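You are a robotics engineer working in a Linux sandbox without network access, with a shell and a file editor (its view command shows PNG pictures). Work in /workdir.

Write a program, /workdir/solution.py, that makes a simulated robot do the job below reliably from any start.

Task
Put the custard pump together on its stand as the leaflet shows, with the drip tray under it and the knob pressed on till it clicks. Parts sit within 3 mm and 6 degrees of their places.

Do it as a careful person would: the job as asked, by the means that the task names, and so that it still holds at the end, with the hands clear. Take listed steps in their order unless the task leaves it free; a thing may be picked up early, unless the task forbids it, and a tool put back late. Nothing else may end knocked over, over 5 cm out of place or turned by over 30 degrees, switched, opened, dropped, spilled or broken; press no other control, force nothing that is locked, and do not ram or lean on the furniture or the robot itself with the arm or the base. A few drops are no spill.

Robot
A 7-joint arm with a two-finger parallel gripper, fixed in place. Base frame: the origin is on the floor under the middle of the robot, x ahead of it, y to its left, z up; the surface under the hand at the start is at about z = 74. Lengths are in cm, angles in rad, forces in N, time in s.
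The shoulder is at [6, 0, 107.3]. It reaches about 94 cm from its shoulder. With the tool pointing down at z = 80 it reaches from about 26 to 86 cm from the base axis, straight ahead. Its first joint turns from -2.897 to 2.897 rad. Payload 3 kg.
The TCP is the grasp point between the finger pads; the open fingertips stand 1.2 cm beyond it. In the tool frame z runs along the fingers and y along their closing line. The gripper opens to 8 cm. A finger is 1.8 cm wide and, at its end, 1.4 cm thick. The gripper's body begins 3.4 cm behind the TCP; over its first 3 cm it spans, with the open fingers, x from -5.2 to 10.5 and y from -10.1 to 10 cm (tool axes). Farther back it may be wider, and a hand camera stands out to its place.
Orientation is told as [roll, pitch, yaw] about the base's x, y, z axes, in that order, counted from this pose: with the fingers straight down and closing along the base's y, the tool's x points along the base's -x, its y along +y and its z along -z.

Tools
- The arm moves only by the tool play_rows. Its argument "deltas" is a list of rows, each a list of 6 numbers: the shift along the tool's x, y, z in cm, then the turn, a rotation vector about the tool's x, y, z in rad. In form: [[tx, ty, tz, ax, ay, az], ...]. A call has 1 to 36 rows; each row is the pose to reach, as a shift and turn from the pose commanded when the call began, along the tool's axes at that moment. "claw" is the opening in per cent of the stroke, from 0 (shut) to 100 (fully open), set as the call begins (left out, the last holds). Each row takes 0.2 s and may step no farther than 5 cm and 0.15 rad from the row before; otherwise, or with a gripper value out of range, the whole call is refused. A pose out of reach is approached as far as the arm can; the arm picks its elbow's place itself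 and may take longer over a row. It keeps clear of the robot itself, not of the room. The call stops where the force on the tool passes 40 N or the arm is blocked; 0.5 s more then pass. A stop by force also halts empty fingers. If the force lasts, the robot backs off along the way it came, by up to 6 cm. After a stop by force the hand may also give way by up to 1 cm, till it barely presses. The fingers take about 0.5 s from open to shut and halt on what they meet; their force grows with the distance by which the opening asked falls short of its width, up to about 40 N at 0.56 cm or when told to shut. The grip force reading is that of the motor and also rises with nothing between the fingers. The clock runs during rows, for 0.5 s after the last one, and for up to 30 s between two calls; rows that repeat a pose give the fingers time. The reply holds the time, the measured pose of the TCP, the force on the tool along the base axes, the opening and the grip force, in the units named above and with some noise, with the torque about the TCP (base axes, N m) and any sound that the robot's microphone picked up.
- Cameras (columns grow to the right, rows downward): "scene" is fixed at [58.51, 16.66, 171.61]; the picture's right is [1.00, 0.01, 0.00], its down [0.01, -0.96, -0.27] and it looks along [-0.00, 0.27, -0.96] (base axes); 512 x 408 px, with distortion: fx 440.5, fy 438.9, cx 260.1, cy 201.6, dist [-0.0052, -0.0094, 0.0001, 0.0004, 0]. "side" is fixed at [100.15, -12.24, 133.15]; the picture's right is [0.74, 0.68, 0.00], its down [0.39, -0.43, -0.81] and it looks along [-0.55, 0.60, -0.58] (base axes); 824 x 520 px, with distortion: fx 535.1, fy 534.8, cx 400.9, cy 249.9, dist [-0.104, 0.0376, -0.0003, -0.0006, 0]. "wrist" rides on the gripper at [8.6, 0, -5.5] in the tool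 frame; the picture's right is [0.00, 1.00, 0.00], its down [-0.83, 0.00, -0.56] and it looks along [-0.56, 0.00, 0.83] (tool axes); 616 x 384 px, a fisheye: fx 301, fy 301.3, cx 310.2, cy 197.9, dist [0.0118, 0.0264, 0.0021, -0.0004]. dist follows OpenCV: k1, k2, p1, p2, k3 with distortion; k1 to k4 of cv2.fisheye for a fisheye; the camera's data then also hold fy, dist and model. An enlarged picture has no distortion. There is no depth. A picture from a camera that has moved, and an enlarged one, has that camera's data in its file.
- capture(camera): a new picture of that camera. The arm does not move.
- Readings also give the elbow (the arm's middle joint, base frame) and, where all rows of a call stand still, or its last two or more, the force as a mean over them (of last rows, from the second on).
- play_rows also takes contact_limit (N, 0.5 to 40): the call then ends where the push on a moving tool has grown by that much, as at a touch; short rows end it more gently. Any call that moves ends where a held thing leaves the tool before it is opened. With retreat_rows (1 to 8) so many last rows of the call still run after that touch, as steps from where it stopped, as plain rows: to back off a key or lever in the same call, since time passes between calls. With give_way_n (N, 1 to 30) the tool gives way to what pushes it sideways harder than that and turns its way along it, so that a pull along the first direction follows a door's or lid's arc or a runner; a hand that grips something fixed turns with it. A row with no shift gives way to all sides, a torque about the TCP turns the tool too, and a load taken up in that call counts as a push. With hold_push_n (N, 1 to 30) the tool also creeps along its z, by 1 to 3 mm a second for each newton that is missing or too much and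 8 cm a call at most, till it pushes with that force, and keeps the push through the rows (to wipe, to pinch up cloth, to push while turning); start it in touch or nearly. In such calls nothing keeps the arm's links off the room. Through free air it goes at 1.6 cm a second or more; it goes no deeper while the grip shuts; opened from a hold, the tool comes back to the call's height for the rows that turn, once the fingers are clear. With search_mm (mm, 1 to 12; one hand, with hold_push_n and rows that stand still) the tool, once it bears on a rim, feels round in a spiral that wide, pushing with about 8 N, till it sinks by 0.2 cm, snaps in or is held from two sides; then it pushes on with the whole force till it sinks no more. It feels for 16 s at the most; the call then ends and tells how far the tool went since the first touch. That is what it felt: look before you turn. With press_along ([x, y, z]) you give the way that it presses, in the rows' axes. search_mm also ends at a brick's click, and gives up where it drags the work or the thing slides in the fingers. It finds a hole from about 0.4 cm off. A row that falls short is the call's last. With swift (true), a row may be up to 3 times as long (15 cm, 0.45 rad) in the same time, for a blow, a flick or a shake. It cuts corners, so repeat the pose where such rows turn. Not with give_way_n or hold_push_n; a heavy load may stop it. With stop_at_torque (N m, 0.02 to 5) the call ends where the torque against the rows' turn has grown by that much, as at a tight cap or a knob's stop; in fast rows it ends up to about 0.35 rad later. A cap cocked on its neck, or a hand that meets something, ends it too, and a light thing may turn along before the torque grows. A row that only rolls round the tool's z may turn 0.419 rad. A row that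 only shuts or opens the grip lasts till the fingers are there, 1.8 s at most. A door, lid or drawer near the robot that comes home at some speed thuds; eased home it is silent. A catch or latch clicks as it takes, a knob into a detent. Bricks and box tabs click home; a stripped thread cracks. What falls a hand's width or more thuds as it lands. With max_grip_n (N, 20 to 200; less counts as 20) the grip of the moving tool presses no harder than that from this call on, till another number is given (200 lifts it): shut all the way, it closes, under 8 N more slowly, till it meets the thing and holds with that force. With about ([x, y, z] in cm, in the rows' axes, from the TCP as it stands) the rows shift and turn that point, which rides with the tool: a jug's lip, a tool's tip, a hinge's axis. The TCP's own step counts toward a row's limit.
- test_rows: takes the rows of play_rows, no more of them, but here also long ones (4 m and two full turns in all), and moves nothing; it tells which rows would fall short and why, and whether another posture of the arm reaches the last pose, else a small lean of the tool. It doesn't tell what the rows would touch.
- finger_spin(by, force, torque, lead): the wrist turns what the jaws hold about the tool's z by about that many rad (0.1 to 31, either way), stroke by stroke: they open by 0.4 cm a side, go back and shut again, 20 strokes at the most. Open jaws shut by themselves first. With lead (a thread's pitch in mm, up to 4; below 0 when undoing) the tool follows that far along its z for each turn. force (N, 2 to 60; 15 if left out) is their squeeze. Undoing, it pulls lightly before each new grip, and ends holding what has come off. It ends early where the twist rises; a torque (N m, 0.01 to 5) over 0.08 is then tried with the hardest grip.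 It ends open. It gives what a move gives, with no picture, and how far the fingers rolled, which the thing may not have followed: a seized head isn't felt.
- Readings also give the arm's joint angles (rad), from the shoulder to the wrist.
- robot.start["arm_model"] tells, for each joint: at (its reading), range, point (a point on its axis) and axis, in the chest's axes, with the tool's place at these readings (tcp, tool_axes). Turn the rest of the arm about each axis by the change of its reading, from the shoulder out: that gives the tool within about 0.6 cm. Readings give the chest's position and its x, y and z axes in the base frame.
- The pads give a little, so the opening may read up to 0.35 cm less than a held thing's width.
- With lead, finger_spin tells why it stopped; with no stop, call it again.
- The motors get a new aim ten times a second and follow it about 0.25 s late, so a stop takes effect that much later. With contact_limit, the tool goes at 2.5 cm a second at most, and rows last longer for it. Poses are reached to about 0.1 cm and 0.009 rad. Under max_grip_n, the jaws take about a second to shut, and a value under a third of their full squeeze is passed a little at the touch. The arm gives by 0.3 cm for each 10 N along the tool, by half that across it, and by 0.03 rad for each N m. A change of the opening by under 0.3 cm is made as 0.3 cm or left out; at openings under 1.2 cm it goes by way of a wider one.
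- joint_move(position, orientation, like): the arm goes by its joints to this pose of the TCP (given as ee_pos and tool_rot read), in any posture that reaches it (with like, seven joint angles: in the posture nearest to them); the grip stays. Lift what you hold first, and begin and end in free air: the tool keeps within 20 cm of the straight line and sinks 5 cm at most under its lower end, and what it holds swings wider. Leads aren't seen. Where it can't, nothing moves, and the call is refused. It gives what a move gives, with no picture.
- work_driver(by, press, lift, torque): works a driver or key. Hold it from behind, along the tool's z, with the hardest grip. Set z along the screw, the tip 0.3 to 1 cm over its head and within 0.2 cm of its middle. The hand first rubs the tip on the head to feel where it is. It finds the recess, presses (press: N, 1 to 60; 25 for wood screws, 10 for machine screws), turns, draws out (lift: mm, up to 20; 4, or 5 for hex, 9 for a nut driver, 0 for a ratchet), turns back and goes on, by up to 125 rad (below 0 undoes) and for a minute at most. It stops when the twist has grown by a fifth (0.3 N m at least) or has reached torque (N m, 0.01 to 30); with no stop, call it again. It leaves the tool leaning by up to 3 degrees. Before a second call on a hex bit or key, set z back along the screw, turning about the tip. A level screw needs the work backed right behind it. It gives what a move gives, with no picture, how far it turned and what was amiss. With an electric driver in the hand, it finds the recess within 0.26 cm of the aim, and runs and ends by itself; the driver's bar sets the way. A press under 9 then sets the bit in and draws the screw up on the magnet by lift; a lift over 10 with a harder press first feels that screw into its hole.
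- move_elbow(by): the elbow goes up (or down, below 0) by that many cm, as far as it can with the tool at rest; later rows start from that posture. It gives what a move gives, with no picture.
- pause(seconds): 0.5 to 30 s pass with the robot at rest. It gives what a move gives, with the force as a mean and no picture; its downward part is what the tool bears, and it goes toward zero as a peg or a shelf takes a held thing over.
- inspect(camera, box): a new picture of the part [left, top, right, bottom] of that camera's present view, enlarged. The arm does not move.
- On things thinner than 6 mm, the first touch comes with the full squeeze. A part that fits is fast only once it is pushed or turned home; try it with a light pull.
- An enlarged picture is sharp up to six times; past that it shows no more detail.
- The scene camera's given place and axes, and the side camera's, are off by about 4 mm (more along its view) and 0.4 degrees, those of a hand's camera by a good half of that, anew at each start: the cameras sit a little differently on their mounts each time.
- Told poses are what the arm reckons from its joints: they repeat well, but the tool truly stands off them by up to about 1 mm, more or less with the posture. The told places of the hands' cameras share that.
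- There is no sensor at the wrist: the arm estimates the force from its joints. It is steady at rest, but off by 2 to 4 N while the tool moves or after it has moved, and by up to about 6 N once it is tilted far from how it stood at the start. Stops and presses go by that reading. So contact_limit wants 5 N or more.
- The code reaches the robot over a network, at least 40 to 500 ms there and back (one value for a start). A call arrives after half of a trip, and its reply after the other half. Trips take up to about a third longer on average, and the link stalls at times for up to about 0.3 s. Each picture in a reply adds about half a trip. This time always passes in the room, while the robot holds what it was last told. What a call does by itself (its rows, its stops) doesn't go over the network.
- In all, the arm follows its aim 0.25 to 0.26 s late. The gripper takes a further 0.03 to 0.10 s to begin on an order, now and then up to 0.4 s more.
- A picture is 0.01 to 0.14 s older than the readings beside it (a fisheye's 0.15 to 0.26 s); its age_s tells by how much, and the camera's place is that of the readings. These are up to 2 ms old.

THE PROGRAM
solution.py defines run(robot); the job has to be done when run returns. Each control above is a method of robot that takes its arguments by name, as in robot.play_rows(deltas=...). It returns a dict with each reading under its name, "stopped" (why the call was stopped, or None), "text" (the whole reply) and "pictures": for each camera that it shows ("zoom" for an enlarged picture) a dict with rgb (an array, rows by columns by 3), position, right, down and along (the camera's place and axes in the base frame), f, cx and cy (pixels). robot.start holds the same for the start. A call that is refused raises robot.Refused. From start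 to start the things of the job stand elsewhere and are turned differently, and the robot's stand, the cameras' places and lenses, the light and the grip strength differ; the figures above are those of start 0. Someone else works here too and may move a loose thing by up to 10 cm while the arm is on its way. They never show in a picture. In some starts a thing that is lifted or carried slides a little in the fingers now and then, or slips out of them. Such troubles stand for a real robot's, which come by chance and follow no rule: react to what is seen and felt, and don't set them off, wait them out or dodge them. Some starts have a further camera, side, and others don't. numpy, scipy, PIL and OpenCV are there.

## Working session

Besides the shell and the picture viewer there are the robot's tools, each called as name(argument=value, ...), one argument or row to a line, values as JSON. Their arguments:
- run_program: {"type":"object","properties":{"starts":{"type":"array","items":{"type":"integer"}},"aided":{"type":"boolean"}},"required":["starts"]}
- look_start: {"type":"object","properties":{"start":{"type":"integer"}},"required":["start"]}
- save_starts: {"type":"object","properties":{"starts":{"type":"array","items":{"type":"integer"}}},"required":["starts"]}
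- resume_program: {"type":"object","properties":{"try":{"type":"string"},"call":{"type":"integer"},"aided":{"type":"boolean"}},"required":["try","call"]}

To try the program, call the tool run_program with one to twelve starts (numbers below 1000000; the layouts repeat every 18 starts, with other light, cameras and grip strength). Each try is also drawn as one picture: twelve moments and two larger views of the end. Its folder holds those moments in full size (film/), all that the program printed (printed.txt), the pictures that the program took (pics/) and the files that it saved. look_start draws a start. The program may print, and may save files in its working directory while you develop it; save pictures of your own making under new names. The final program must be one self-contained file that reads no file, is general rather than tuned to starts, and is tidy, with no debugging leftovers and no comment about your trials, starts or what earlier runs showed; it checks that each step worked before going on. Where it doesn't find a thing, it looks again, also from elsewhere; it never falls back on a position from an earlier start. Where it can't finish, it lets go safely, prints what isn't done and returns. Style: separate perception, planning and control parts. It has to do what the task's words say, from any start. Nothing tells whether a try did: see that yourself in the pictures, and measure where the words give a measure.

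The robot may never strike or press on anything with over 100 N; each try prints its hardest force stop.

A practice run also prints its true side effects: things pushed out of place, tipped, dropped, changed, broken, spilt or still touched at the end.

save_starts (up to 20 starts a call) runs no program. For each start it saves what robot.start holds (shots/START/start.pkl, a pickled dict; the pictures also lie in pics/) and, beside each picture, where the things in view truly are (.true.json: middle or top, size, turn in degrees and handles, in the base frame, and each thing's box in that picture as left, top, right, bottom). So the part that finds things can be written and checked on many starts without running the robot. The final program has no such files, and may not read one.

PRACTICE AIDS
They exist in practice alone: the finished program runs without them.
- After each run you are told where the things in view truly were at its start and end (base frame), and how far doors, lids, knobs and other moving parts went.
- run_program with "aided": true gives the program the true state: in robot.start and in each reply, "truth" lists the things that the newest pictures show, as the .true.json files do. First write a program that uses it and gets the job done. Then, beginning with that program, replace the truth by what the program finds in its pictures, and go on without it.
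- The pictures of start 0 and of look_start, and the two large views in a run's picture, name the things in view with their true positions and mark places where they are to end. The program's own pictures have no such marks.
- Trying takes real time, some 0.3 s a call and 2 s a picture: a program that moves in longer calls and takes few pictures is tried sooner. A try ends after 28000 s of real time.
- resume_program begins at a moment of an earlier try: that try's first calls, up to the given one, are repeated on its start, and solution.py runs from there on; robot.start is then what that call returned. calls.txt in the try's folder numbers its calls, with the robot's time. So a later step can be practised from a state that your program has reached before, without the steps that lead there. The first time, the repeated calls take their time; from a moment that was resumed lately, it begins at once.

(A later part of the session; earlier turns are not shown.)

```bash
cd /workdir && cat src/m_*.py src/p_*.py; cat truthpose.py debug_tail.py
```

```text
# ======================================================================================
# Control: the arm and its gripper
# ======================================================================================

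class Arm:
    """Moves the tool through poses given in the base frame."""

    ROW_TURN = 0.1
    ROWS = 28

    def __init__(self, robot):
        self.robot, self.opening, self.clicks = robot, STROKE, 0
        self._note(robot.start)
        self.aim = self.tool

    def _note(self, reply):
        self.reply, self.width = reply, reply["gripper_width"]
        self.tool = pose(reply["ee_pos"], Rotation.from_euler("xyz", reply["tool_rot"]).as_matrix() @ DOWNWARD)
        self.clicks += any(line.startswith("heard") and ("snap" in line or "click" in line)
                           for line in reply["text"].splitlines())

    def play(self, tools, **options):
        """Plays one row for each pose; tells whether the last was reached without a stop."""
        rows = [np.r_[step[:3, 3], turn_vector(step)].tolist() for step in inverse(self.aim) @ np.array(tools)]
        self._note(self.robot.play_rows(deltas=rows, **options))
        distance, angle = gap(tools[-1], self.tool)
        ended = self.reply["stopped"] or "out of reach" in self.reply["text"]
        self.aim = self.tool if ended else tools[-1]
        if "left the tool" in (self.reply["stopped"] or ""):
            raise Trouble("the part has slipped out of the fingers")
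        return not ended and distance < 1.0 and angle < 0.06

    def follow(self, tools, stride=3.5, **options):
        """Goes through the poses at `stride` a row, easing in and out; False if something stopped it."""
        tools = [self.aim, *tools]
        sizes = [max(distance / stride, angle / self.ROW_TURN, 1e-6) for distance, angle in map(gap, tools, tools[1:])]
        marks = np.r_[0, np.cumsum(sizes)]
        ends = np.linspace(0, marks[-1], int(marks[-1] / self.ROWS) + 2)
        for begin, end in zip(ends, ends[1:]):
            count = int(end - begin) + (3 if stride > 1 else 1)
            speeds = np.minimum(np.minimum(np.arange(1, count + 1), np.arange(count, 0, -1)), 3 if stride > 1 else 1)
            spots = np.interp(begin + (end - begin) * np.cumsum(speeds) / speeds.sum(), marks, np.arange(len(marks)))
            indices = np.minimum(np.int32(spots), len(tools) - 2)
            rows = [blend(tools[index], tools[index + 1], spot - index) for index, spot in zip(indices, spots)]
            if not self.play(rows + rows[-1:], **options):
                return False
        return True

    def move(self, tools, stride=3.5):
        if not self.follow(tools, stride):
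            raise Trouble(f"the arm stopped on its way ({self.reply['stopped'] or 'out of reach'})")

    def feel(self, goal, stride=0.45, limit=7):
        """Moves slowly toward a pose until it is there or held up; tells by how much it fell short."""
        way, short = unit((goal - self.aim)[:3, 3]), np.inf
        while True:
            unstopped = self.follow([goal], stride, contact_limit=limit)
            before, short = short, (goal - self.tool)[:3, 3] @ way
            if unstopped or short < 0.12 or before - short < 0.12:
                return short

    def rise(self, height, stride=1.5):
        self.move(within_reach([shifted(self.aim, height * UP)], min(0.8, Posture(self.aim[None]).spare[0])), stride)

    def set_opening(self, opening):
        self.opening = min(opening, STROKE)
        self.play([self.aim], claw=100 * self.opening / STROKE)

    def grip(self, opening):
        """Shuts the fingers; a soft part, which is not squeezed fully, gets time to spring back."""
        self.play([self.aim] * (6 if opening else 1), claw=100 * opening / STROKE)
        self.opening = self.width

    def swing(self, tools):
        """Goes along the poses by the joints, in short moves that each end with the elbow on top."""
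        joints = Posture(np.array([self.aim, *tools])).joints
        bent = np.r_[0, np.cumsum(np.abs(np.diff(joints[:, 1:6], axis=0)).max(axis=1))]
        stops = np.searchsorted(bent, np.linspace(0, bent[-1], int(bent[-1] / 0.45) + 2)[1:-1])
        drifted = [0] if abs(self.reply["joint angles"][2]) > 0.45 else []
        done = 0
        for index in [*drifted, *stops, len(tools)]:
            goal = tools[index - 1] if index else self.aim
            try:
                self._note(self.robot.joint_move(
                    position=goal[:3, 3].tolist(), like=joints[index].tolist(),
                    orientation=Rotation.from_matrix(goal[:3, :3] @ DOWNWARD).as_euler("xyz").tolist()))
                self.aim = self.tool
            except self.robot.Refused:
                self.move([*tools[done:index], goal])
            if self.reply["stopped"]:
                raise Trouble(f"the arm stopped on its way ({self.reply['stopped']})")
            done = index


# ======================================================================================
# The job
# ======================================================================================

class Job:
    def __init__(self, robot):
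        self.arm = Arm(robot)
        self.eyes = Eyes(robot, self.arm)
        self.table = None
        self.load = None
        self.calibrated = False

    def travel(self, goal):
        up, across, down = route(self.table, self.arm.aim, goal, self.arm.opening, self.load)
        if self.load is not None or len(across) < 5:
            self.arm.move([*up, *across, *down])
            return
        if len(up) > 1:
            self.arm.move(up)
        self.arm.swing(across)
        if len(down) > 1:
            self.arm.move(down)

    def screens(self, view, kind, place):
        held = [] if self.load is None or self.load.kind is kind else [(self.load.kind.shape, self.arm.tool @ self.load.place)]
        return self.eyes.screens(view, self.table.solids([kind]) + held, carry(place, bounds(kind.shape)[0]))

    def find_stand(self):
        """Finds the stand and the leaflet behind it, if need be after turning the arm aside."""
        azimuth, radius, height, *rest = to_polar(self.arm.aim)
        for aside in (0, -0.5, 0.5):
            if aside:
                self.arm.swing([from_polar([azimuth + aside, min(radius, 38), max(height, TABLE_LEVEL + 32), *rest])])
            for camera in self.eyes.fixed:
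                lens = self.eyes.lens(camera)
                middle = lens.eye + lens.camera[:3, 2] * (TABLE_LEVEL - lens.eye[2]) / lens.camera[2, 2]
                place = self.eyes.find(camera, self.eyes.overview(camera, middle, 55, []), STAND)
                if place is not None:
                    self.table = Table(TABLE_LEVEL, {STAND: place}, [], [])
                    leaflet = self.eyes.overview(camera, place[:3, 3], 48, []).find_leaflet(place[:3, 3])
                    self.table.others.append((LEAFLET, leaflet.place))
                    return
        raise Trouble("the stand is not to be seen")

    def viewpoints(self):
        """Brings the arm to one place after another, and names a camera to look with from each."""
        for tool in parking_poses(self.table, self.eyes.lens("scene").eye, self.arm.aim):
            self.travel(tool)
            yield from self.eyes.fixed
        for tool in lookouts(self.table):
            self.travel(tool)
            yield "wrist"

    def survey(self):
        """Finds every part that is not fitted yet."""
        table, known = self.table, dict(self.table.places)
        found = {kind: known[kind] for kind in (STAND, *table.fitted)}
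        for camera in self.viewpoints():
            solids = [(kind.shape, place) for kind, place in found.items() if kind is not RING]
            overview = self.eyes.overview(camera, table.centre(), 46, solids + table.others)
            for kind in FINDING_ORDER:
                if kind is HOLDER and len(table.others) == 1:
                    for match in overview.find(TARTLET, 6):
                        if match.score > TARTLET.look.least:
                            table.others += [(TARTLET.shape, match.place), (UNDER_TARTLET, match.place)]
                            overview.cover(TARTLET.shape, match.place)
                if kind in found:
                    continue
                place = None
                if kind is PLUNGER and HOLDER in found:
                    place = self.eyes.find_in_holder(camera, found[HOLDER])
                    if place is not None:
                        found[HOLDER] = place @ pose(-POCKET)
                if place is None:
                    place = self.eyes.find(camera, overview, kind, known.get(kind))
                if place is not None:
                    found[kind] = table.places[kind] = place
                    if kind is not RING:
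                        overview.cover(kind.shape, place)
            if all(kind in found for kind in STEPS):
                break
        table.places = found

    def calibrate(self):
        """Finds the hand camera's mount from views of a big round part from several sides."""
        plans = {kind: calibration_poses(self.table, kind) for kind in (LID, SIEVE)}
        kind = min(plans, key=lambda kind: sum(min(choice.cost, 20) for choice in plans[kind]))
        pictures, places, screens = [], [], []
        for choice in plans[kind]:
            if choice.tools is not None:
                self.travel(choice.tools[0])
                place = places[-1] if places else self.table.places[kind]
                pictures.append(self.eyes.picture_of("wrist", carry(place, skeleton(kind.shape)), 1.8))
                view = View(pictures[-1])
                screens.append(self.screens(view, kind, place))
                match = locate(view, kind.shape, [place], 1.8, np.array([1, 1, 0.3, 0, 0, 0]), screens[-1])
                if match.score < 0.2:
                    raise Trouble(f"the {kind.name} is not where it was")
                places.append(match.place)
        mount, place, wobble = calibrate(pictures, kind.shape, places, screens, self.table.level)
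        self.eyes.mounts["wrist"] = mount
        shift = (place - self.table.places[kind])[:3, 3]
        self.eyes.realign("scene", shift)
        self.table.shift(shift)
        self.calibrated = True

    def look_at(self, kind, span=1.2):
        place = self.table.places[kind]
        view = self.eyes.close("wrist", kind.shape, place, span + 0.4)
        match = measure_standing(view, kind, place, span, self.screens(view, kind, place))
        if match.score < 0.15:
            raise Trouble(f"the {kind.name} is not where it was")
        return match.place

    def pick(self, kind, onward):
        tools = grasp(self.table, kind, onward).tools
        if tools is None:
            raise Trouble(f"the {kind.name} cannot be reached")
        self.arm.set_opening(kind.hold.opening)
        self.travel(tools[0])
        before, place = self.table.places[kind], self.look_at(kind)
        self.table.places[kind] = place
        grip = (place @ inverse(before) if kind is TRAY else pose(place[:3, 3] - before[:3, 3])) @ tools[-1]
        self.arm.move([shifted(grip, 4.5 * UP)], 1.5)
        if self.arm.feel(grip) > 0.25:
            raise Trouble(f"the hand met something on its way down to the {kind.name}")
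        self.arm.grip(kind.hold.squeeze_to)
        if abs(self.arm.width - kind.hold.width) > 0.3:
            raise Trouble(f"the fingers did not close on the {kind.name}")
        missed = inverse(self.arm.tool) @ grip
        missed = pose(missed[:3, 3] * [1, 0, 1], turn(turn_vector(missed) * [0, 1, 0]))
        self.load = Load(kind, missed @ inverse(grip) @ self.table.places.pop(kind))
        self.check_load()
        self.arm.rise(3.5, 0.8)

    def holding(self):
        return self.load is not None and self.arm.width > max(0.5 * self.load.kind.hold.width, 0.12) - 0.05

    def check_load(self):
        """Makes sure that the part is in the hand, and notes where if it has slid."""
        load, tool = self.load, self.arm.tool
        if not self.holding():
            raise Trouble(f"the {load.kind.name} has slipped out of the fingers")
        view = self.eyes.close("wrist", load.kind.shape, tool @ load.place, 1.5)
        match = measure_held(view, load, tool, Built(*finger_screens(self.arm.width, tool)))
        seen = Match(inverse(tool) @ match.place, match.score)
        if load.seen is None:
            load.seen = seen
        elif seen.score < 0.45 * load.seen.score:
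            raise Trouble(f"the {load.kind.name} is not in the fingers as it was")
        elif np.any(np.greater(gap(load.seen.place, seen.place), (0.15, 0.025))):
            load.place, load.seen = seen.place @ inverse(load.seen.place) @ load.place, seen

    def let_go(self, height):
        kind = self.load.kind
        self.table.places[kind], self.load = self.arm.tool @ self.load.place, None
        self.arm.set_opening(kind.hold.opening)
        self.arm.rise(height)

    def put_aside(self, kind, spot):
        self.pick(kind, lambda rest, load: way_down(rest, load, spot))
        self.put_down(spot)

    def put_down(self, spot):
        kind = self.load.kind
        tools = way_down(self.table, self.load, spot).tools
        self.travel(tools[0])
        self.check_load()
        tools = way_down(self.table, self.load, spot).tools
        self.arm.move(tools[:1])
        self.arm.feel(shifted(tools[-1], 0.03 * UP), 0.3)
        self.let_go(LOOK_HEIGHT)
        self.table.places[kind] = self.look_at(kind)

    def mouth(self, kind):
        """The point at which a part meets the one that it goes on."""
        base = self.table.base_of(kind)
        place = self.table.places[base] @ pose(HOLE * [1, 1, 0] * (base is STAND))
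        height = self.table.seat(kind)[2, 3] + kind.seat.travel
        return carry(place, UP * (height - place[2, 3]) / place[2, 2])

    def measure_base(self, kind):
        base = self.table.base_of(kind)
        place = self.table.places[base]
        if base is STAND:
            self.table.move_stand(self.look_at(STAND))
        elif base is PLUNGER:
            view = View(self.eyes.picture_of("wrist", [self.mouth(kind), self.mouth(kind) - 4 * UP], 2.0), self.eyes.mounts["wrist"])
            guesses = [pose(place[:3, 3], turn([x, y, 0])) for x in np.arange(-0.12, 0.13, 0.01) for y in np.arange(-0.12, 0.13, 0.01)]
            screens = self.screens(view, base, place)
            best = Tracing(view, base.shape, place, screens).agreement(place, np.array(guesses), 4.0).argmax()
            self.table.places[base] = polish(view, base.shape, guesses[best], np.array([0.1, 0.1, 0.03, 0.05, 0.05, 0]),
                                             pose(place[:3, 3]), screens, 10.0).place
        else:
            self.table.places[base] = self.look_at(base, 0.6)

    def sight(self, kind):
        """Brings the held part near its seat and measures both."""
        way = way_in(self.table, self.load).tools
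        if way is None:
            raise Trouble(f"the {kind.name} cannot be put in as it is held")
        if kind is TRAY:
            points = carry(self.table.places[STAND], skeleton(STAND.shape)[::8])
        else:
            points = np.array([carry(place, [2.0, 0, 0]) for place in spun(pose(self.mouth(kind)), 12)])
        self.travel(sighting_pose(self.table, self.load, self.arm.opening, way[0],
                                  lambda tool: self.eyes.lens("wrist", tool), points))
        self.check_load()
        self.measure_base(kind)

    def slide_in(self, way):
        self.travel(way[0])
        self.arm.move([shifted(way[1], 0.5 * UP)], 1.0)
        trim = (self.arm.aim - self.arm.tool)[:3, 3] * [1, 1, 0]
        across = self.table.places[STAND][:3, 0]
        for count, (before, tool) in enumerate(zip(way, way[1:]), 1):
            lowering = before[2, 3] > tool[2, 3] + 0.5
            for aside in (0, 0.25, -0.25, 0.5, -0.5) if lowering else (0,):
                if aside:
                    self.arm.move([shifted(tool, trim + aside * across + UP)], 0.8)
                if self.arm.feel(shifted(tool, trim + aside * across), 0.35) < 0.2 + 0.15 * (not lowering):
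                    trim = trim + aside * across
                    break
            else:
                self.arm.move(way[:count][::-1], 1.0)
                return False
        return True

    def lower_in(self, kind, way):
        aside = (self.mouth(kind) - self.table.seat(kind)[:3, 3]) * [1, 1, 0]
        over = shifted(way[-1], aside + (kind.seat.travel - kind.seat.drop) * UP)
        self.travel(shifted(over, HOVER * UP))
        self.arm.move([shifted(over, 0.6 * UP)], 1.0)
        trim = (self.arm.aim - self.arm.tool)[:3, 3] * [1, 1, 0]
        clicks = self.arm.clicks
        if self.arm.feel(shifted(over, trim - 0.7 * UP), 0.2) < 0.3:
            if self.press_home(clicks) if kind is KNOB else self.arm.feel(shifted(way[-1], trim), 0.3) < 0.3:
                return True
        self.arm.rise(over[2, 3] + HOVER - self.arm.aim[2, 3], 0.8)
        return False

    def press_home(self, clicks):
        """Presses the held knob down, harder each time, until one more click has been heard."""
        for force in (20, 30, 36):
            if self.arm.clicks == clicks:
                self.arm.follow([shifted(self.arm.aim, -2.4 * UP)], 0.15, contact_limit=force)
        return self.arm.clicks > clicks

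    def seated(self, kind):
        """Looks whether a part is home, and notes where it is."""
        seat = self.table.seat(kind)
        if kind is SPRING:
            self.table.places[kind], barrel = seat, self.table.places[BARREL]
            return spring_is_in(self.eyes.close("wrist", BARREL.shape, barrel, 1.0), barrel)
        view = self.eyes.close("wrist", kind.shape, seat, 1.5)
        match = measure_seated(view, kind, seat, self.screens(view, kind, seat))
        distance, angle = np.linalg.norm((match.place - seat)[:3, 3]), lean(match.place)
        home = match.score > 0.15 and distance < 0.3 and angle < (0.16 if kind is PLUNGER else 0.06)
        self.table.places[kind] = seat if home and kind is not PLUNGER else match.place
        return home

    def tamp(self, kind, opening):
        """Pushes a part that has stuck down to its seat with the fingertips, on both sides of what it slides on."""
        above, rotation = self.arm.aim, self.arm.aim[:3, :3]
        top = carry(self.table.seat(kind), kind.shape.height * UP)
        goal = pose(top + (0.05 + FINGER_HALF_WIDTH * abs(rotation[2, 0])) * UP, rotation) @ pose(-FINGERTIP * UP)
        self.arm.set_opening(opening)
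        self.arm.move([shifted(goal, (kind.seat.travel + 1.5) * UP)], 1.0)
        self.arm.feel(goal, 0.3)
        self.arm.move([shifted(goal, (kind.seat.travel + 1.5) * UP), above], 1.5)
        self.arm.set_opening(kind.hold.opening)

    def fit(self, kind):
        self.pick(kind, way_in)
        for _ in range(3):
            self.sight(kind)
            way = way_in(self.table, self.load).tools
            if way is not None and (self.slide_in(way) if kind is TRAY else self.lower_in(kind, way)):
                self.let_go(LOOK_HEIGHT + kind.seat.travel * (kind.seat.onto == "plunger") / 2)
                home = self.seated(kind)
                if kind is RING and not home:
                    self.tamp(kind, 2.7)
                    home = self.seated(kind)
                print('   HOME', home)
                self.table.fitted.append(kind)
                return
        raise Trouble(f"the {kind.name} met something on its way in")

    def recover(self):
        """Stands a held part on the table, takes the hand clear and looks where everything is."""
        if self.holding():
            kind = self.load.kind
            table = self.table.with_place(kind, self.arm.tool @ self.load.place)
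            spots = [spot for spot in free_spots(table, kind) if way_down(self.table, self.load, spot).tools is not None]
            self.put_down(spots[0])
        else:
            self.load = None
            self.arm.set_opening(max(self.arm.opening, self.arm.width + 1))
            self.arm.rise(5)
        self.survey()

    def advance(self):
        """Takes the next step."""
        missing = [kind.name for kind in STEPS if kind not in self.table.places]
        if missing:
            raise Trouble(f"the {missing[0]} is not to be seen")
        if not self.calibrated:
            self.calibrate()
        elif (move := preparation(self.table, STEPS[len(self.table.fitted)])) is not None:
            self.put_aside(*move)
        else:
            self.fit(STEPS[len(self.table.fitted)])

    def assemble(self):
        troubles = 0
        while len(self.table.fitted) < len(STEPS):
            try:
                self.advance()
            except Trouble as trouble:
                troubles += 1
                if troubles > 10:
                    raise
                print(f"Looking again: {trouble}.")
                self.recover()
        self.arm.rise(6)


def run(robot):
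    job = Job(robot)
    job.find_stand()
    job.survey()
    job.assemble()
NAME={'stand':'custard pump stand','drip tray':'drip tray','nozzle':'pump nozzle','seal ring':'seal ring','barrel':'pump barrel','spring':'plunger spring','hopper':'custard hopper','plunger':'pump plunger','sieve':'custard sieve','lid':'hopper lid','knob':'plunger knob','parts holder':'pump parts holder'}
def true_place(k,t):
    P=upright(*t['centre'][:2],t['foot_top_z'][0],np.radians(t['yaw']))
    return P@pose((0,1.6,0)) if k is TRAY else P


# ---------------- development only ----------------
import pickle, time, traceback, sys, os
np.set_printoptions(precision=2, suppress=True, linewidth=200)
_LOG = open('log.txt', 'w'); _print = print
def print(*a, **k): _print(*a, file=_LOG, flush=True)
TRUTH = {}
DATA = []
class Spy:
    def __init__(self, robot):
        self._r = robot; self.start = robot.start; self.Refused = robot.Refused; self.n = 0; self._t(robot.start)
    def _t(self, reply):
        for t in reply.get('truth') or []: TRUTH[t['name']] = t
    def __getattr__(self, name):
        def call(**kw):
            reply = getattr(self._r, name)(**kw); self.n += 1; self._t(reply)
            if name in ('capture', 'inspect'):
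                print('  #%d %s %s' % (self.n, name, kw['camera']))
            else:
                k = {a: (np.round(b, 2).tolist()) for a, b in kw.items() if a not in ('deltas', 'like', 'orientation', 'position')}
                extra = [l for l in reply['text'].split('\n') if l.split(':')[0] not in ('clock','ee_pos','tool_rot','wrist_force','wrist_torque','gripper_width','grasp_force','joint angles','elbow','chest position','chest axes','mean force',"joints allow a turn about the tool's z of")]
                print('  #%d %s[%d] %s t%.0f %s F%s w%.2f/%.0f q3=%.2f %s' % (self.n, name[:5], len(kw.get('deltas', [])), k or '', reply['clock'], reply['ee_pos'], reply['wrist_force'], reply['gripper_width'], reply['grasp_force'], reply['joint angles'][2], ' | '.join(extra).replace("the force on the tool changed by as much as was asked; the commanded pose now lies on the row's line, as far along as the tool got", 'CONTACT')))
            return reply
        return call
def off(kind, place):
    t = TRUTH.get(NAME.get(kind.name))
    if t is None: return ''
    mid, half = bounds(kind.shape); c = carry(place, [0, -1.6 * (kind is TRAY), t['size'][2] / 2])
    return 'err %s tilt %.1f/%s' % (c - t['centre'], np.degrees(lean(place)), t['tilt']) + (' yaw %.1f' % np.degrees(wrap(heading(place[:, 0]) - np.radians(t['yaw']))) if kind.look.turns > 8 else '')
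def shot(tag, view, shape, place, screens=None):
    im = view.rgb[:, :, ::-1].copy()
    for u in Tracing(view, shape, place, screens).pixels(place)[::2]:
        cv2.circle(im, tuple(np.int32(np.round(u * 16))), 14, (255, 0, 255), -1, cv2.LINE_AA, 4)
    cv2.putText(im, tag, (5, 22), 0, .7, (0, 255, 0), 2); cv2.imwrite('fit_%s.jpg' % tag.split(' ')[0], im)
def rec(fn, view, kind, screens, **k):
    names = {x.shape: x.name for x in (STAND, HOLDER, TARTLET) + STEPS}; names[LEAFLET] = 'leaflet'; names[UNDER_TARTLET] = 'under'
    scr = [(names.get(s) or (s.x, s.y, s.z), p) for s, p in screens.members] if screens else None
    DATA.append(dict(fn=fn, n=SPY.n, f=view.focal[0], mid=view.middle, mount=inverse(view.told) @ view.camera, kind=kind.name, screens=scr, truth=TRUTH.get(NAME.get(kind.name)), **k))
    pickle.dump(DATA, open('fits.pkl', 'wb'))
def wrap_fn(name, after):
    f = globals()[name]
    def g(*a, **k):
        r = f(*a, **k); after(r, *a, **k); return r
    globals()[name] = g
def wrap_m(cls, name):
    f = getattr(cls, name)
    def g(self, *a, **k):
        print('%s %s' % (name.upper(), ' '.join(x.name for x in a if isinstance(x, Kind))), '(after #%d)' % SPY.n)
        try: return f(self, *a, **k)
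        except Trouble as e:
            print('TROUBLE in', name, e); raise
    setattr(cls, name, g)
def _ms(m, view, kind, place, span, screens):
    rec('standing', view, kind, screens, place=place, span=span, out=m.place, score=m.score)
    print('   standing %s %.2f moved %s %s' % (kind.name, m.score, (m.place - place)[:3, 3], off(kind, m.place)))
    shot('%03d_%s %.2f' % (SPY.n, kind.name.split()[-1], m.score), view, kind.shape, m.place, screens)
def _mh(m, view, load, tool, screens):
    e = load.seen.score if load.seen else 0; ref = load.seen.place if load.seen else load.place
    rec('held', view, load.kind, screens, place=load.place, ref=ref, e=e, tool=tool, out=m.place, score=m.score)
    d = inverse(tool) @ m.place; c = np.array(load.kind.hold.point)
    print('   held %s %.2f/%.2f slid %s turn %s %s' % (load.kind.name, m.score, e, (d - ref)[:3, 3], np.degrees(turn_vector(d @ inverse(ref))), off(load.kind, m.place)), 'nom', off(load.kind, tool @ load.place).split('tilt')[0])
    shot('%03d_held_%s %.2f' % (SPY.n, load.kind.name.split()[-1], m.score), view, load.shape(), m.place, screens)
def _mse(m, view, kind, seat, screens):
    rec('seated', view, kind, screens, place=seat, out=m.place, score=m.score)
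    print('   seated %s %.2f off seat %s %s' % (kind.name, m.score, (inverse(seat) @ m.place)[:3, 3], off(kind, m.place)))
    shot('%03d_seat_%s %.2f' % (SPY.n, kind.name.split()[-1], m.score), view, kind.shape, m.place, screens)
wrap_fn('measure_seated', _mse)
wrap_fn('measure_standing', _ms); wrap_fn('measure_held', _mh)
wrap_fn('calibrate', lambda r, *a: print('   mount', r[0][:3, 3], np.degrees(turn_vector(r[0])), 'place', r[1][:3, 3], 'wobble %.3f' % r[2]))
for _n in ('calibrate', 'pick', 'put_aside', 'fit', 'press_home', 'recover', 'tamp'): wrap_m(Job, _n)
_fit = Job.fit
def _fit2(self, kind):
    _fit(self, kind); t = TRUTH.get(NAME[kind.name])
    if t: print('   SEATED', kind.name, t['centre'], t['foot_top_z'], t['tilt'], 'stand', TRUTH[NAME['stand']]['centre'])
Job.fit = _fit2
_ofind = Overview.find
def _ofind2(self, kind, *a, **k):
    r = _ofind(self, kind, *a, **k)
    t = TRUTH.get(NAME.get(kind.name))
    print('   find', 'zoom' if self.view.lens is None else 'wide', kind.name, ' '.join('%.2f%s' % (m.score, ('@%.1f' % np.linalg.norm(carry(m.place, [0, -1.6 * (kind is TRAY), 0])[:2] - t['centre'][:2]) if t else '@%s' % m.place[:2, 3].round())) for m in r))
    return r
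Overview.find = _ofind2
_sv = Job.survey
def _sv2(self):
    print('SURVEY (after #%d)' % SPY.n); _sv(self)
    for k in (STAND,) + FINDING_ORDER:
        if k not in self.table.fitted: print('   placed', k.name, (self.table.places[k][:3, 3].round(1), off(k, self.table.places[k])) if k in self.table.places else 'MISSING')
Job.survey = _sv2
_run = run
def run(robot):
    global SPY
    SPY = Spy(robot); t0 = time.time()
    try: _run(SPY)
    except Exception: print(traceback.format_exc()); _print(traceback.format_exc().strip().split('\n')[-1])
    print('real time %.0f cpu %.0f' % (time.time() - t0, time.process_time()))
```

View /workdir/start0/pics/000_side.png

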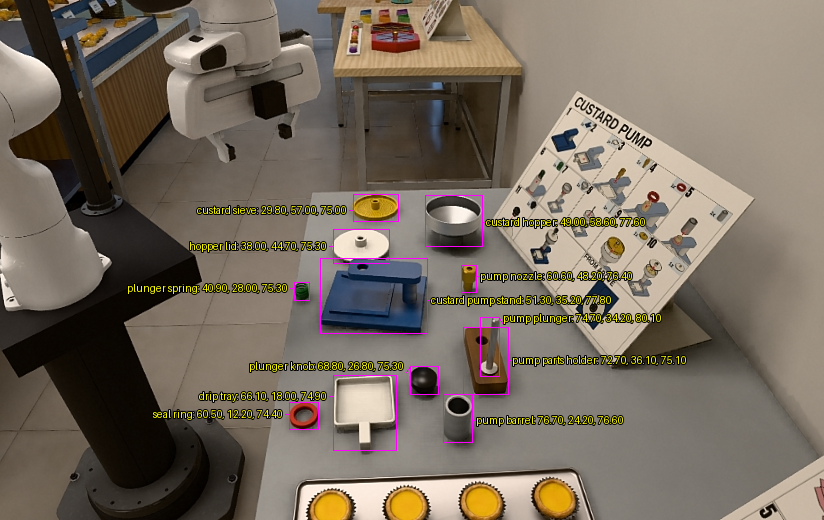

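```bash
cd /workdir && cat L S mkexp.sh devlib.py; ls; ls runs; ls runs/020_start6 | head -50; W=150 ./S 020 | tail -60
```

```text
#!/bin/bash
# L run start [from-pattern]: short log
f=$(ls -d /workdir/runs/$1_start$2)/log.txt
grep -v "inspect\|capture\|^  #.*joint\[\|find wide\|find zoom\|placed\|^  File\|^    [ ~^a-z]" $f | cut -c1-${W:-150}
#!/bin/bash
# S run: events of every start of a run
for d in /workdir/runs/$1_start*; do echo "== $(basename $d) $(tail -1 $d/log.txt)"; 
grep -a "^TROUBLE in \(fit\|put_aside\|recover\|calibrate\)\|^Looking\|heard\|MISSING\|^PUT_ASIDE\|HOME False\|^TAMP\|Error\|Trouble:\|^Not done\|stopped.*force[^ ]" $d/log.txt | grep -av "^TROUBLE" | sed 's/; the commanded pose is now the measured one//; s/ q3=[-0-9.]*//; s/ F\[[^]]*\]//' | cut -c1-${W:-140}; 
grep -a "^   held" $d/log.txt | awk '{l=$0; if (match(l,/slid \[[^]]*\]/)) {s=substr(l,RSTART+6,RLENGTH-7); n=split(s,a," "); if (a[1]^2+a[3]^2>0.06) print l}}' | cut -c1-${W:-140}; done
#!/bin/bash
cd /workdir; cat src/*.py truthpose.py debug_tail.py > solution.py; cat >> solution.py <<F

$(cat $1)
F
python3 -c "import ast;ast.parse(open('solution.py').read())"
import glob,sys,time,pickle
sys.path.insert(0,'/workdir')
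SRC=''.join(open(f).read() for f in sorted(glob.glob('/workdir/src/*.py')))
exec(compile(SRC,'/tmp/all.py','exec')); open('/tmp/all.py','w').write(SRC)
from truthlib import truth,start
import mont
np.set_printoptions(precision=2,suppress=True,linewidth=170)
exec(open('/workdir/truthpose.py').read())
def leaflets():
    try: return pickle.load(open('/workdir/leaflets.pkl','rb'))
    except Exception:
        L=[]
        for s in range(18):
            c=np.array(truth(s)['custard pump stand']['centre']); c[2]=74
            L.append(Overview(View(start(s)['pictures']['scene']),c,48).find_leaflet(c).place)
        pickle.dump(L,open('/workdir/leaflets.pkl','wb')); return L
def truth_table(s):
    import json
    T=truth(s); places={k:true_place(k,T[NAME[k.name]]) for k in (STAND,)+STEPS}; places[HOLDER]=places[PLUNGER]@pose(-POCKET)
    tarts={tuple(t['centre']) for f in glob.glob(f'/workdir/shots/{s}/pics/*.true.json') for t in json.load(open(f))['things'] if t['name']=='tartlet'}
    return Table(74.,places,[],[(LEAFLET,leaflets()[s])]+[(TARTLET.shape,upright(c[0],c[1],74)) for c in tarts])
def loadpic(f):
    import json
    d=json.load(open(f[:-3]+'json')); d['rgb']=cv2.imread(f)[:,:,::-1].copy(); return d
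def draw(view,shape,place,screens=None,tag=''):
    im=view.rgb[:,:,::-1].copy()
    for u in Tracing(view,shape,place,screens).pixels(place): cv2.circle(im,tuple(np.int32(np.round(u*16))),14,(255,0,255),-1,cv2.LINE_AA,4)
    cv2.putText(im,tag,(5,22),0,.7,(0,255,0),2); return im
L
S
build.sh
debug_tail.py
devlib.py
explib.py
leaflets.pkl
measure.py
mkexp.sh
mont.py
mount0.npy
pics
runs
shots
solution.py
src
start0
test_cal.py
test_find.py
test_plan.py
truthlib.py
truthpose.py
002_start0
003_start0
004_start0
005_start0
006_start0
007_start1
008_start1
009_start1
010_start1
011_start1
012_start1
012_start11
012_start4
013_start0
013_start6
014_start0
014_start6
015_start0
016_start0
017_start6
018_start6
019_start0
020_start0
020_start1
020_start2
020_start3
020_start4
020_start5
020_start6
020_start7
calls.txt
film
film.png
fit_010_plunger.jpg
fit_044_tray.jpg
fit_048_held_tray.jpg
fit_051_held_tray.jpg
fit_052_stand.jpg
fit_059_seat_tray.jpg
fit_062_nozzle.jpg
fit_066_held_nozzle.jpg
fit_069_held_nozzle.jpg
fit_070_stand.jpg
fit_077_seat_nozzle.jpg
fit_081_ring.jpg
fit_085_held_ring.jpg
fit_088_held_ring.jpg
fit_089_nozzle.jpg
fit_096_seat_ring.jpg
fit_100_barrel.jpg
fit_104_held_barrel.jpg
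fit_107_held_barrel.jpg
fit_108_nozzle.jpg
fit_115_seat_barrel.jpg
fit_119_spring.jpg
fit_123_held_spring.jpg
fit_126_held_spring.jpg
fit_127_barrel.jpg
fit_138_hopper.jpg
fit_142_held_hopper.jpg
fit_145_held_hopper.jpg
fit_146_barrel.jpg
fit_153_seat_hopper.jpg
fit_158_plunger.jpg
fit_162_held_plunger.jpg
fit_165_held_plunger.jpg
fit_166_hopper.jpg
fit_173_seat_plunger.jpg
fit_177_sieve.jpg
fit_181_held_sieve.jpg
fit_184_held_sieve.jpg
fit_192_seat_sieve.jpg
fit_197_lid.jpg
fit_201_held_lid.jpg
fit_204_held_lid.jpg
fit_212_seat_lid.jpg
fit_218_knob.jpg
fit_222_held_knob.jpg
fit_242_knob.jpg
fit_246_held_knob.jpg
PUT_ASIDE drip tray (after #37)
  #249 play_[18] {'contact_limit': 20} t467 [49.98, 34.3, 98.82] w3.63/40 heard: snap | stopped in row 10: CONTACT
== 020_start1 real time 237 cpu 46
  #66 play_[24]  t92 [49.91, 49.65, 89.84] w0.00/20 heard: thud | stopped in row 6: the held thing left the tool
Looking again: the part has slipped out of the fingers.
   placed nozzle MISSING
Looking again: the nozzle is not to be seen.
   placed nozzle MISSING
Looking again: the nozzle is not to be seen.
   placed nozzle MISSING
Looking again: the nozzle is not to be seen.
   placed nozzle MISSING
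Looking again: the nozzle is not to be seen.
   placed nozzle MISSING
Looking again: the nozzle is not to be seen.
   placed nozzle MISSING
Looking again: the nozzle is not to be seen.
<run_path>.Trouble: the nozzle is not to be seen
== 020_start2 real time 173 cpu 27
PUT_ASIDE drip tray (after #38)
Looking again: the seal ring is not in the fingers as it was.
<run_path>.Trouble: the seal ring is not in the fingers as it was
<run_path>.Trouble: the seal ring is not in the fingers as it was
   held seal ring 0.16/0.45 slid [-0.81  0.01  0.57] turn [-0.   29.07 -0.  ] err [-11.42  28.49  13.3 ] tilt 29.6/0 nom err [-12.02  27.89  13.79] 
   held seal ring 0.20/0.45 slid [-0.44  0.   -1.26] turn [-0.  27.8  0. ] err [-18.72  13.5    5.35] tilt 28.3/0 nom err [-19.07  13.16   4.01] 
== 020_start3 real time 438 cpu 49
PUT_ASIDE plunger (after #118)
PUT_ASIDE spring (after #133)
Looking again: the fingers did not close on the lid.
  #280 play_[18] {'contact_limit': 20} t511 [61.64, 47.47, 98.6] w3.66/30 heard: snap | stopped in row 12: CONTACT
   held sieve 0.37/0.42 slid [-0.    0.03  0.3 ] turn [-0.    0.15 -0.  ] err [-0.01  0.07 -0.01] tilt 0.4/0 nom err [0.01 0.06 0.25] 
== 020_start4 real time 339 cpu 39
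  #239 play_[18] {'contact_limit': 20} t358 [29.03, 50.47, 98.73] w3.67/24 heard: snap | stopped in row 11: CONTACT
   held seal ring 0.38/0.45 slid [ 0.01 -0.01  0.34] turn [ 0.    0.09 -0.  ] err [ 0.04 -0.11  0.17] tilt 0.7/0 nom err [0.   0.06 0.43] 
== 020_start5 real time 436 cpu 50
TAMP seal ring (after #94)
Looking again: the fingers did not close on the barrel.
Looking again: the part has slipped out of the fingers.
Looking again: the part has slipped out of the fingers.
  #290 play_[18] {'contact_limit': 20} t518 [62.47, 34.03, 99.11] w3.65/25 heard: snap | stopped in row 11: CONTACT
   held knob 0.36/0.29 slid [-0.03 -0.02  0.27] turn [ 0.   -0.42  0.  ] err [ 0.06  0.06 -0.08] tilt 0.4/0 nom err [0.02 0.07 0.26] 
== 020_start6 real time 938 cpu 60
  #224 play_[18]  t404 [79.1, 32.28, 99.04] w0.00/25 heard: thud | stopped in row 7: the held thing left the tool
Looking again: the part has slipped out of the fingers.
Looking again: the knob met something on its way in.
Looking again: the knob met something on its way in.
Looking again: the knob met something on its way in.
Looking again: the part has slipped out of the fingers.
Looking again: the knob met something on its way in.
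Looking again: the arm stopped on its way (out of reach).
  #486 play_[17]  t895 [61.86, 17.4, 95.7] w0.00/26 heard: thud | stops so far: 1, the hardest at 40 N | stopped in row 11: the held thing left the to
<run_path>.Trouble: the arm stopped on its way (out of reach)
<run_path>.Trouble: the part has slipped out of the fingers
   held knob 0.31/0.02 slid [-0.53 -0.03  0.99] turn [0.   1.23 0.  ] err [ 0.05  0.08 -0.89] tilt 1.2/179 nom err [-0.44 -0.15  0.07] 
== 020_start7 real time 383 cpu 46
PUT_ASIDE knob (after #40)
TAMP seal ring (after #115)
Looking again: the fingers did not close on the spring.
  #271 play_[18] {'contact_limit': 20} t426 [57.98, 48.24, 98.61] w3.66/37 heard: snap | stopped in row 13: CONTACT
   held seal ring 0.41/0.46 slid [-0.03 -0.02  0.42] turn [ 0.   -0.03  0.  ] err [ 0.02 -0.09 -0.04] tilt 0.5/1 nom err [0.04 0.01 0.32] 
```

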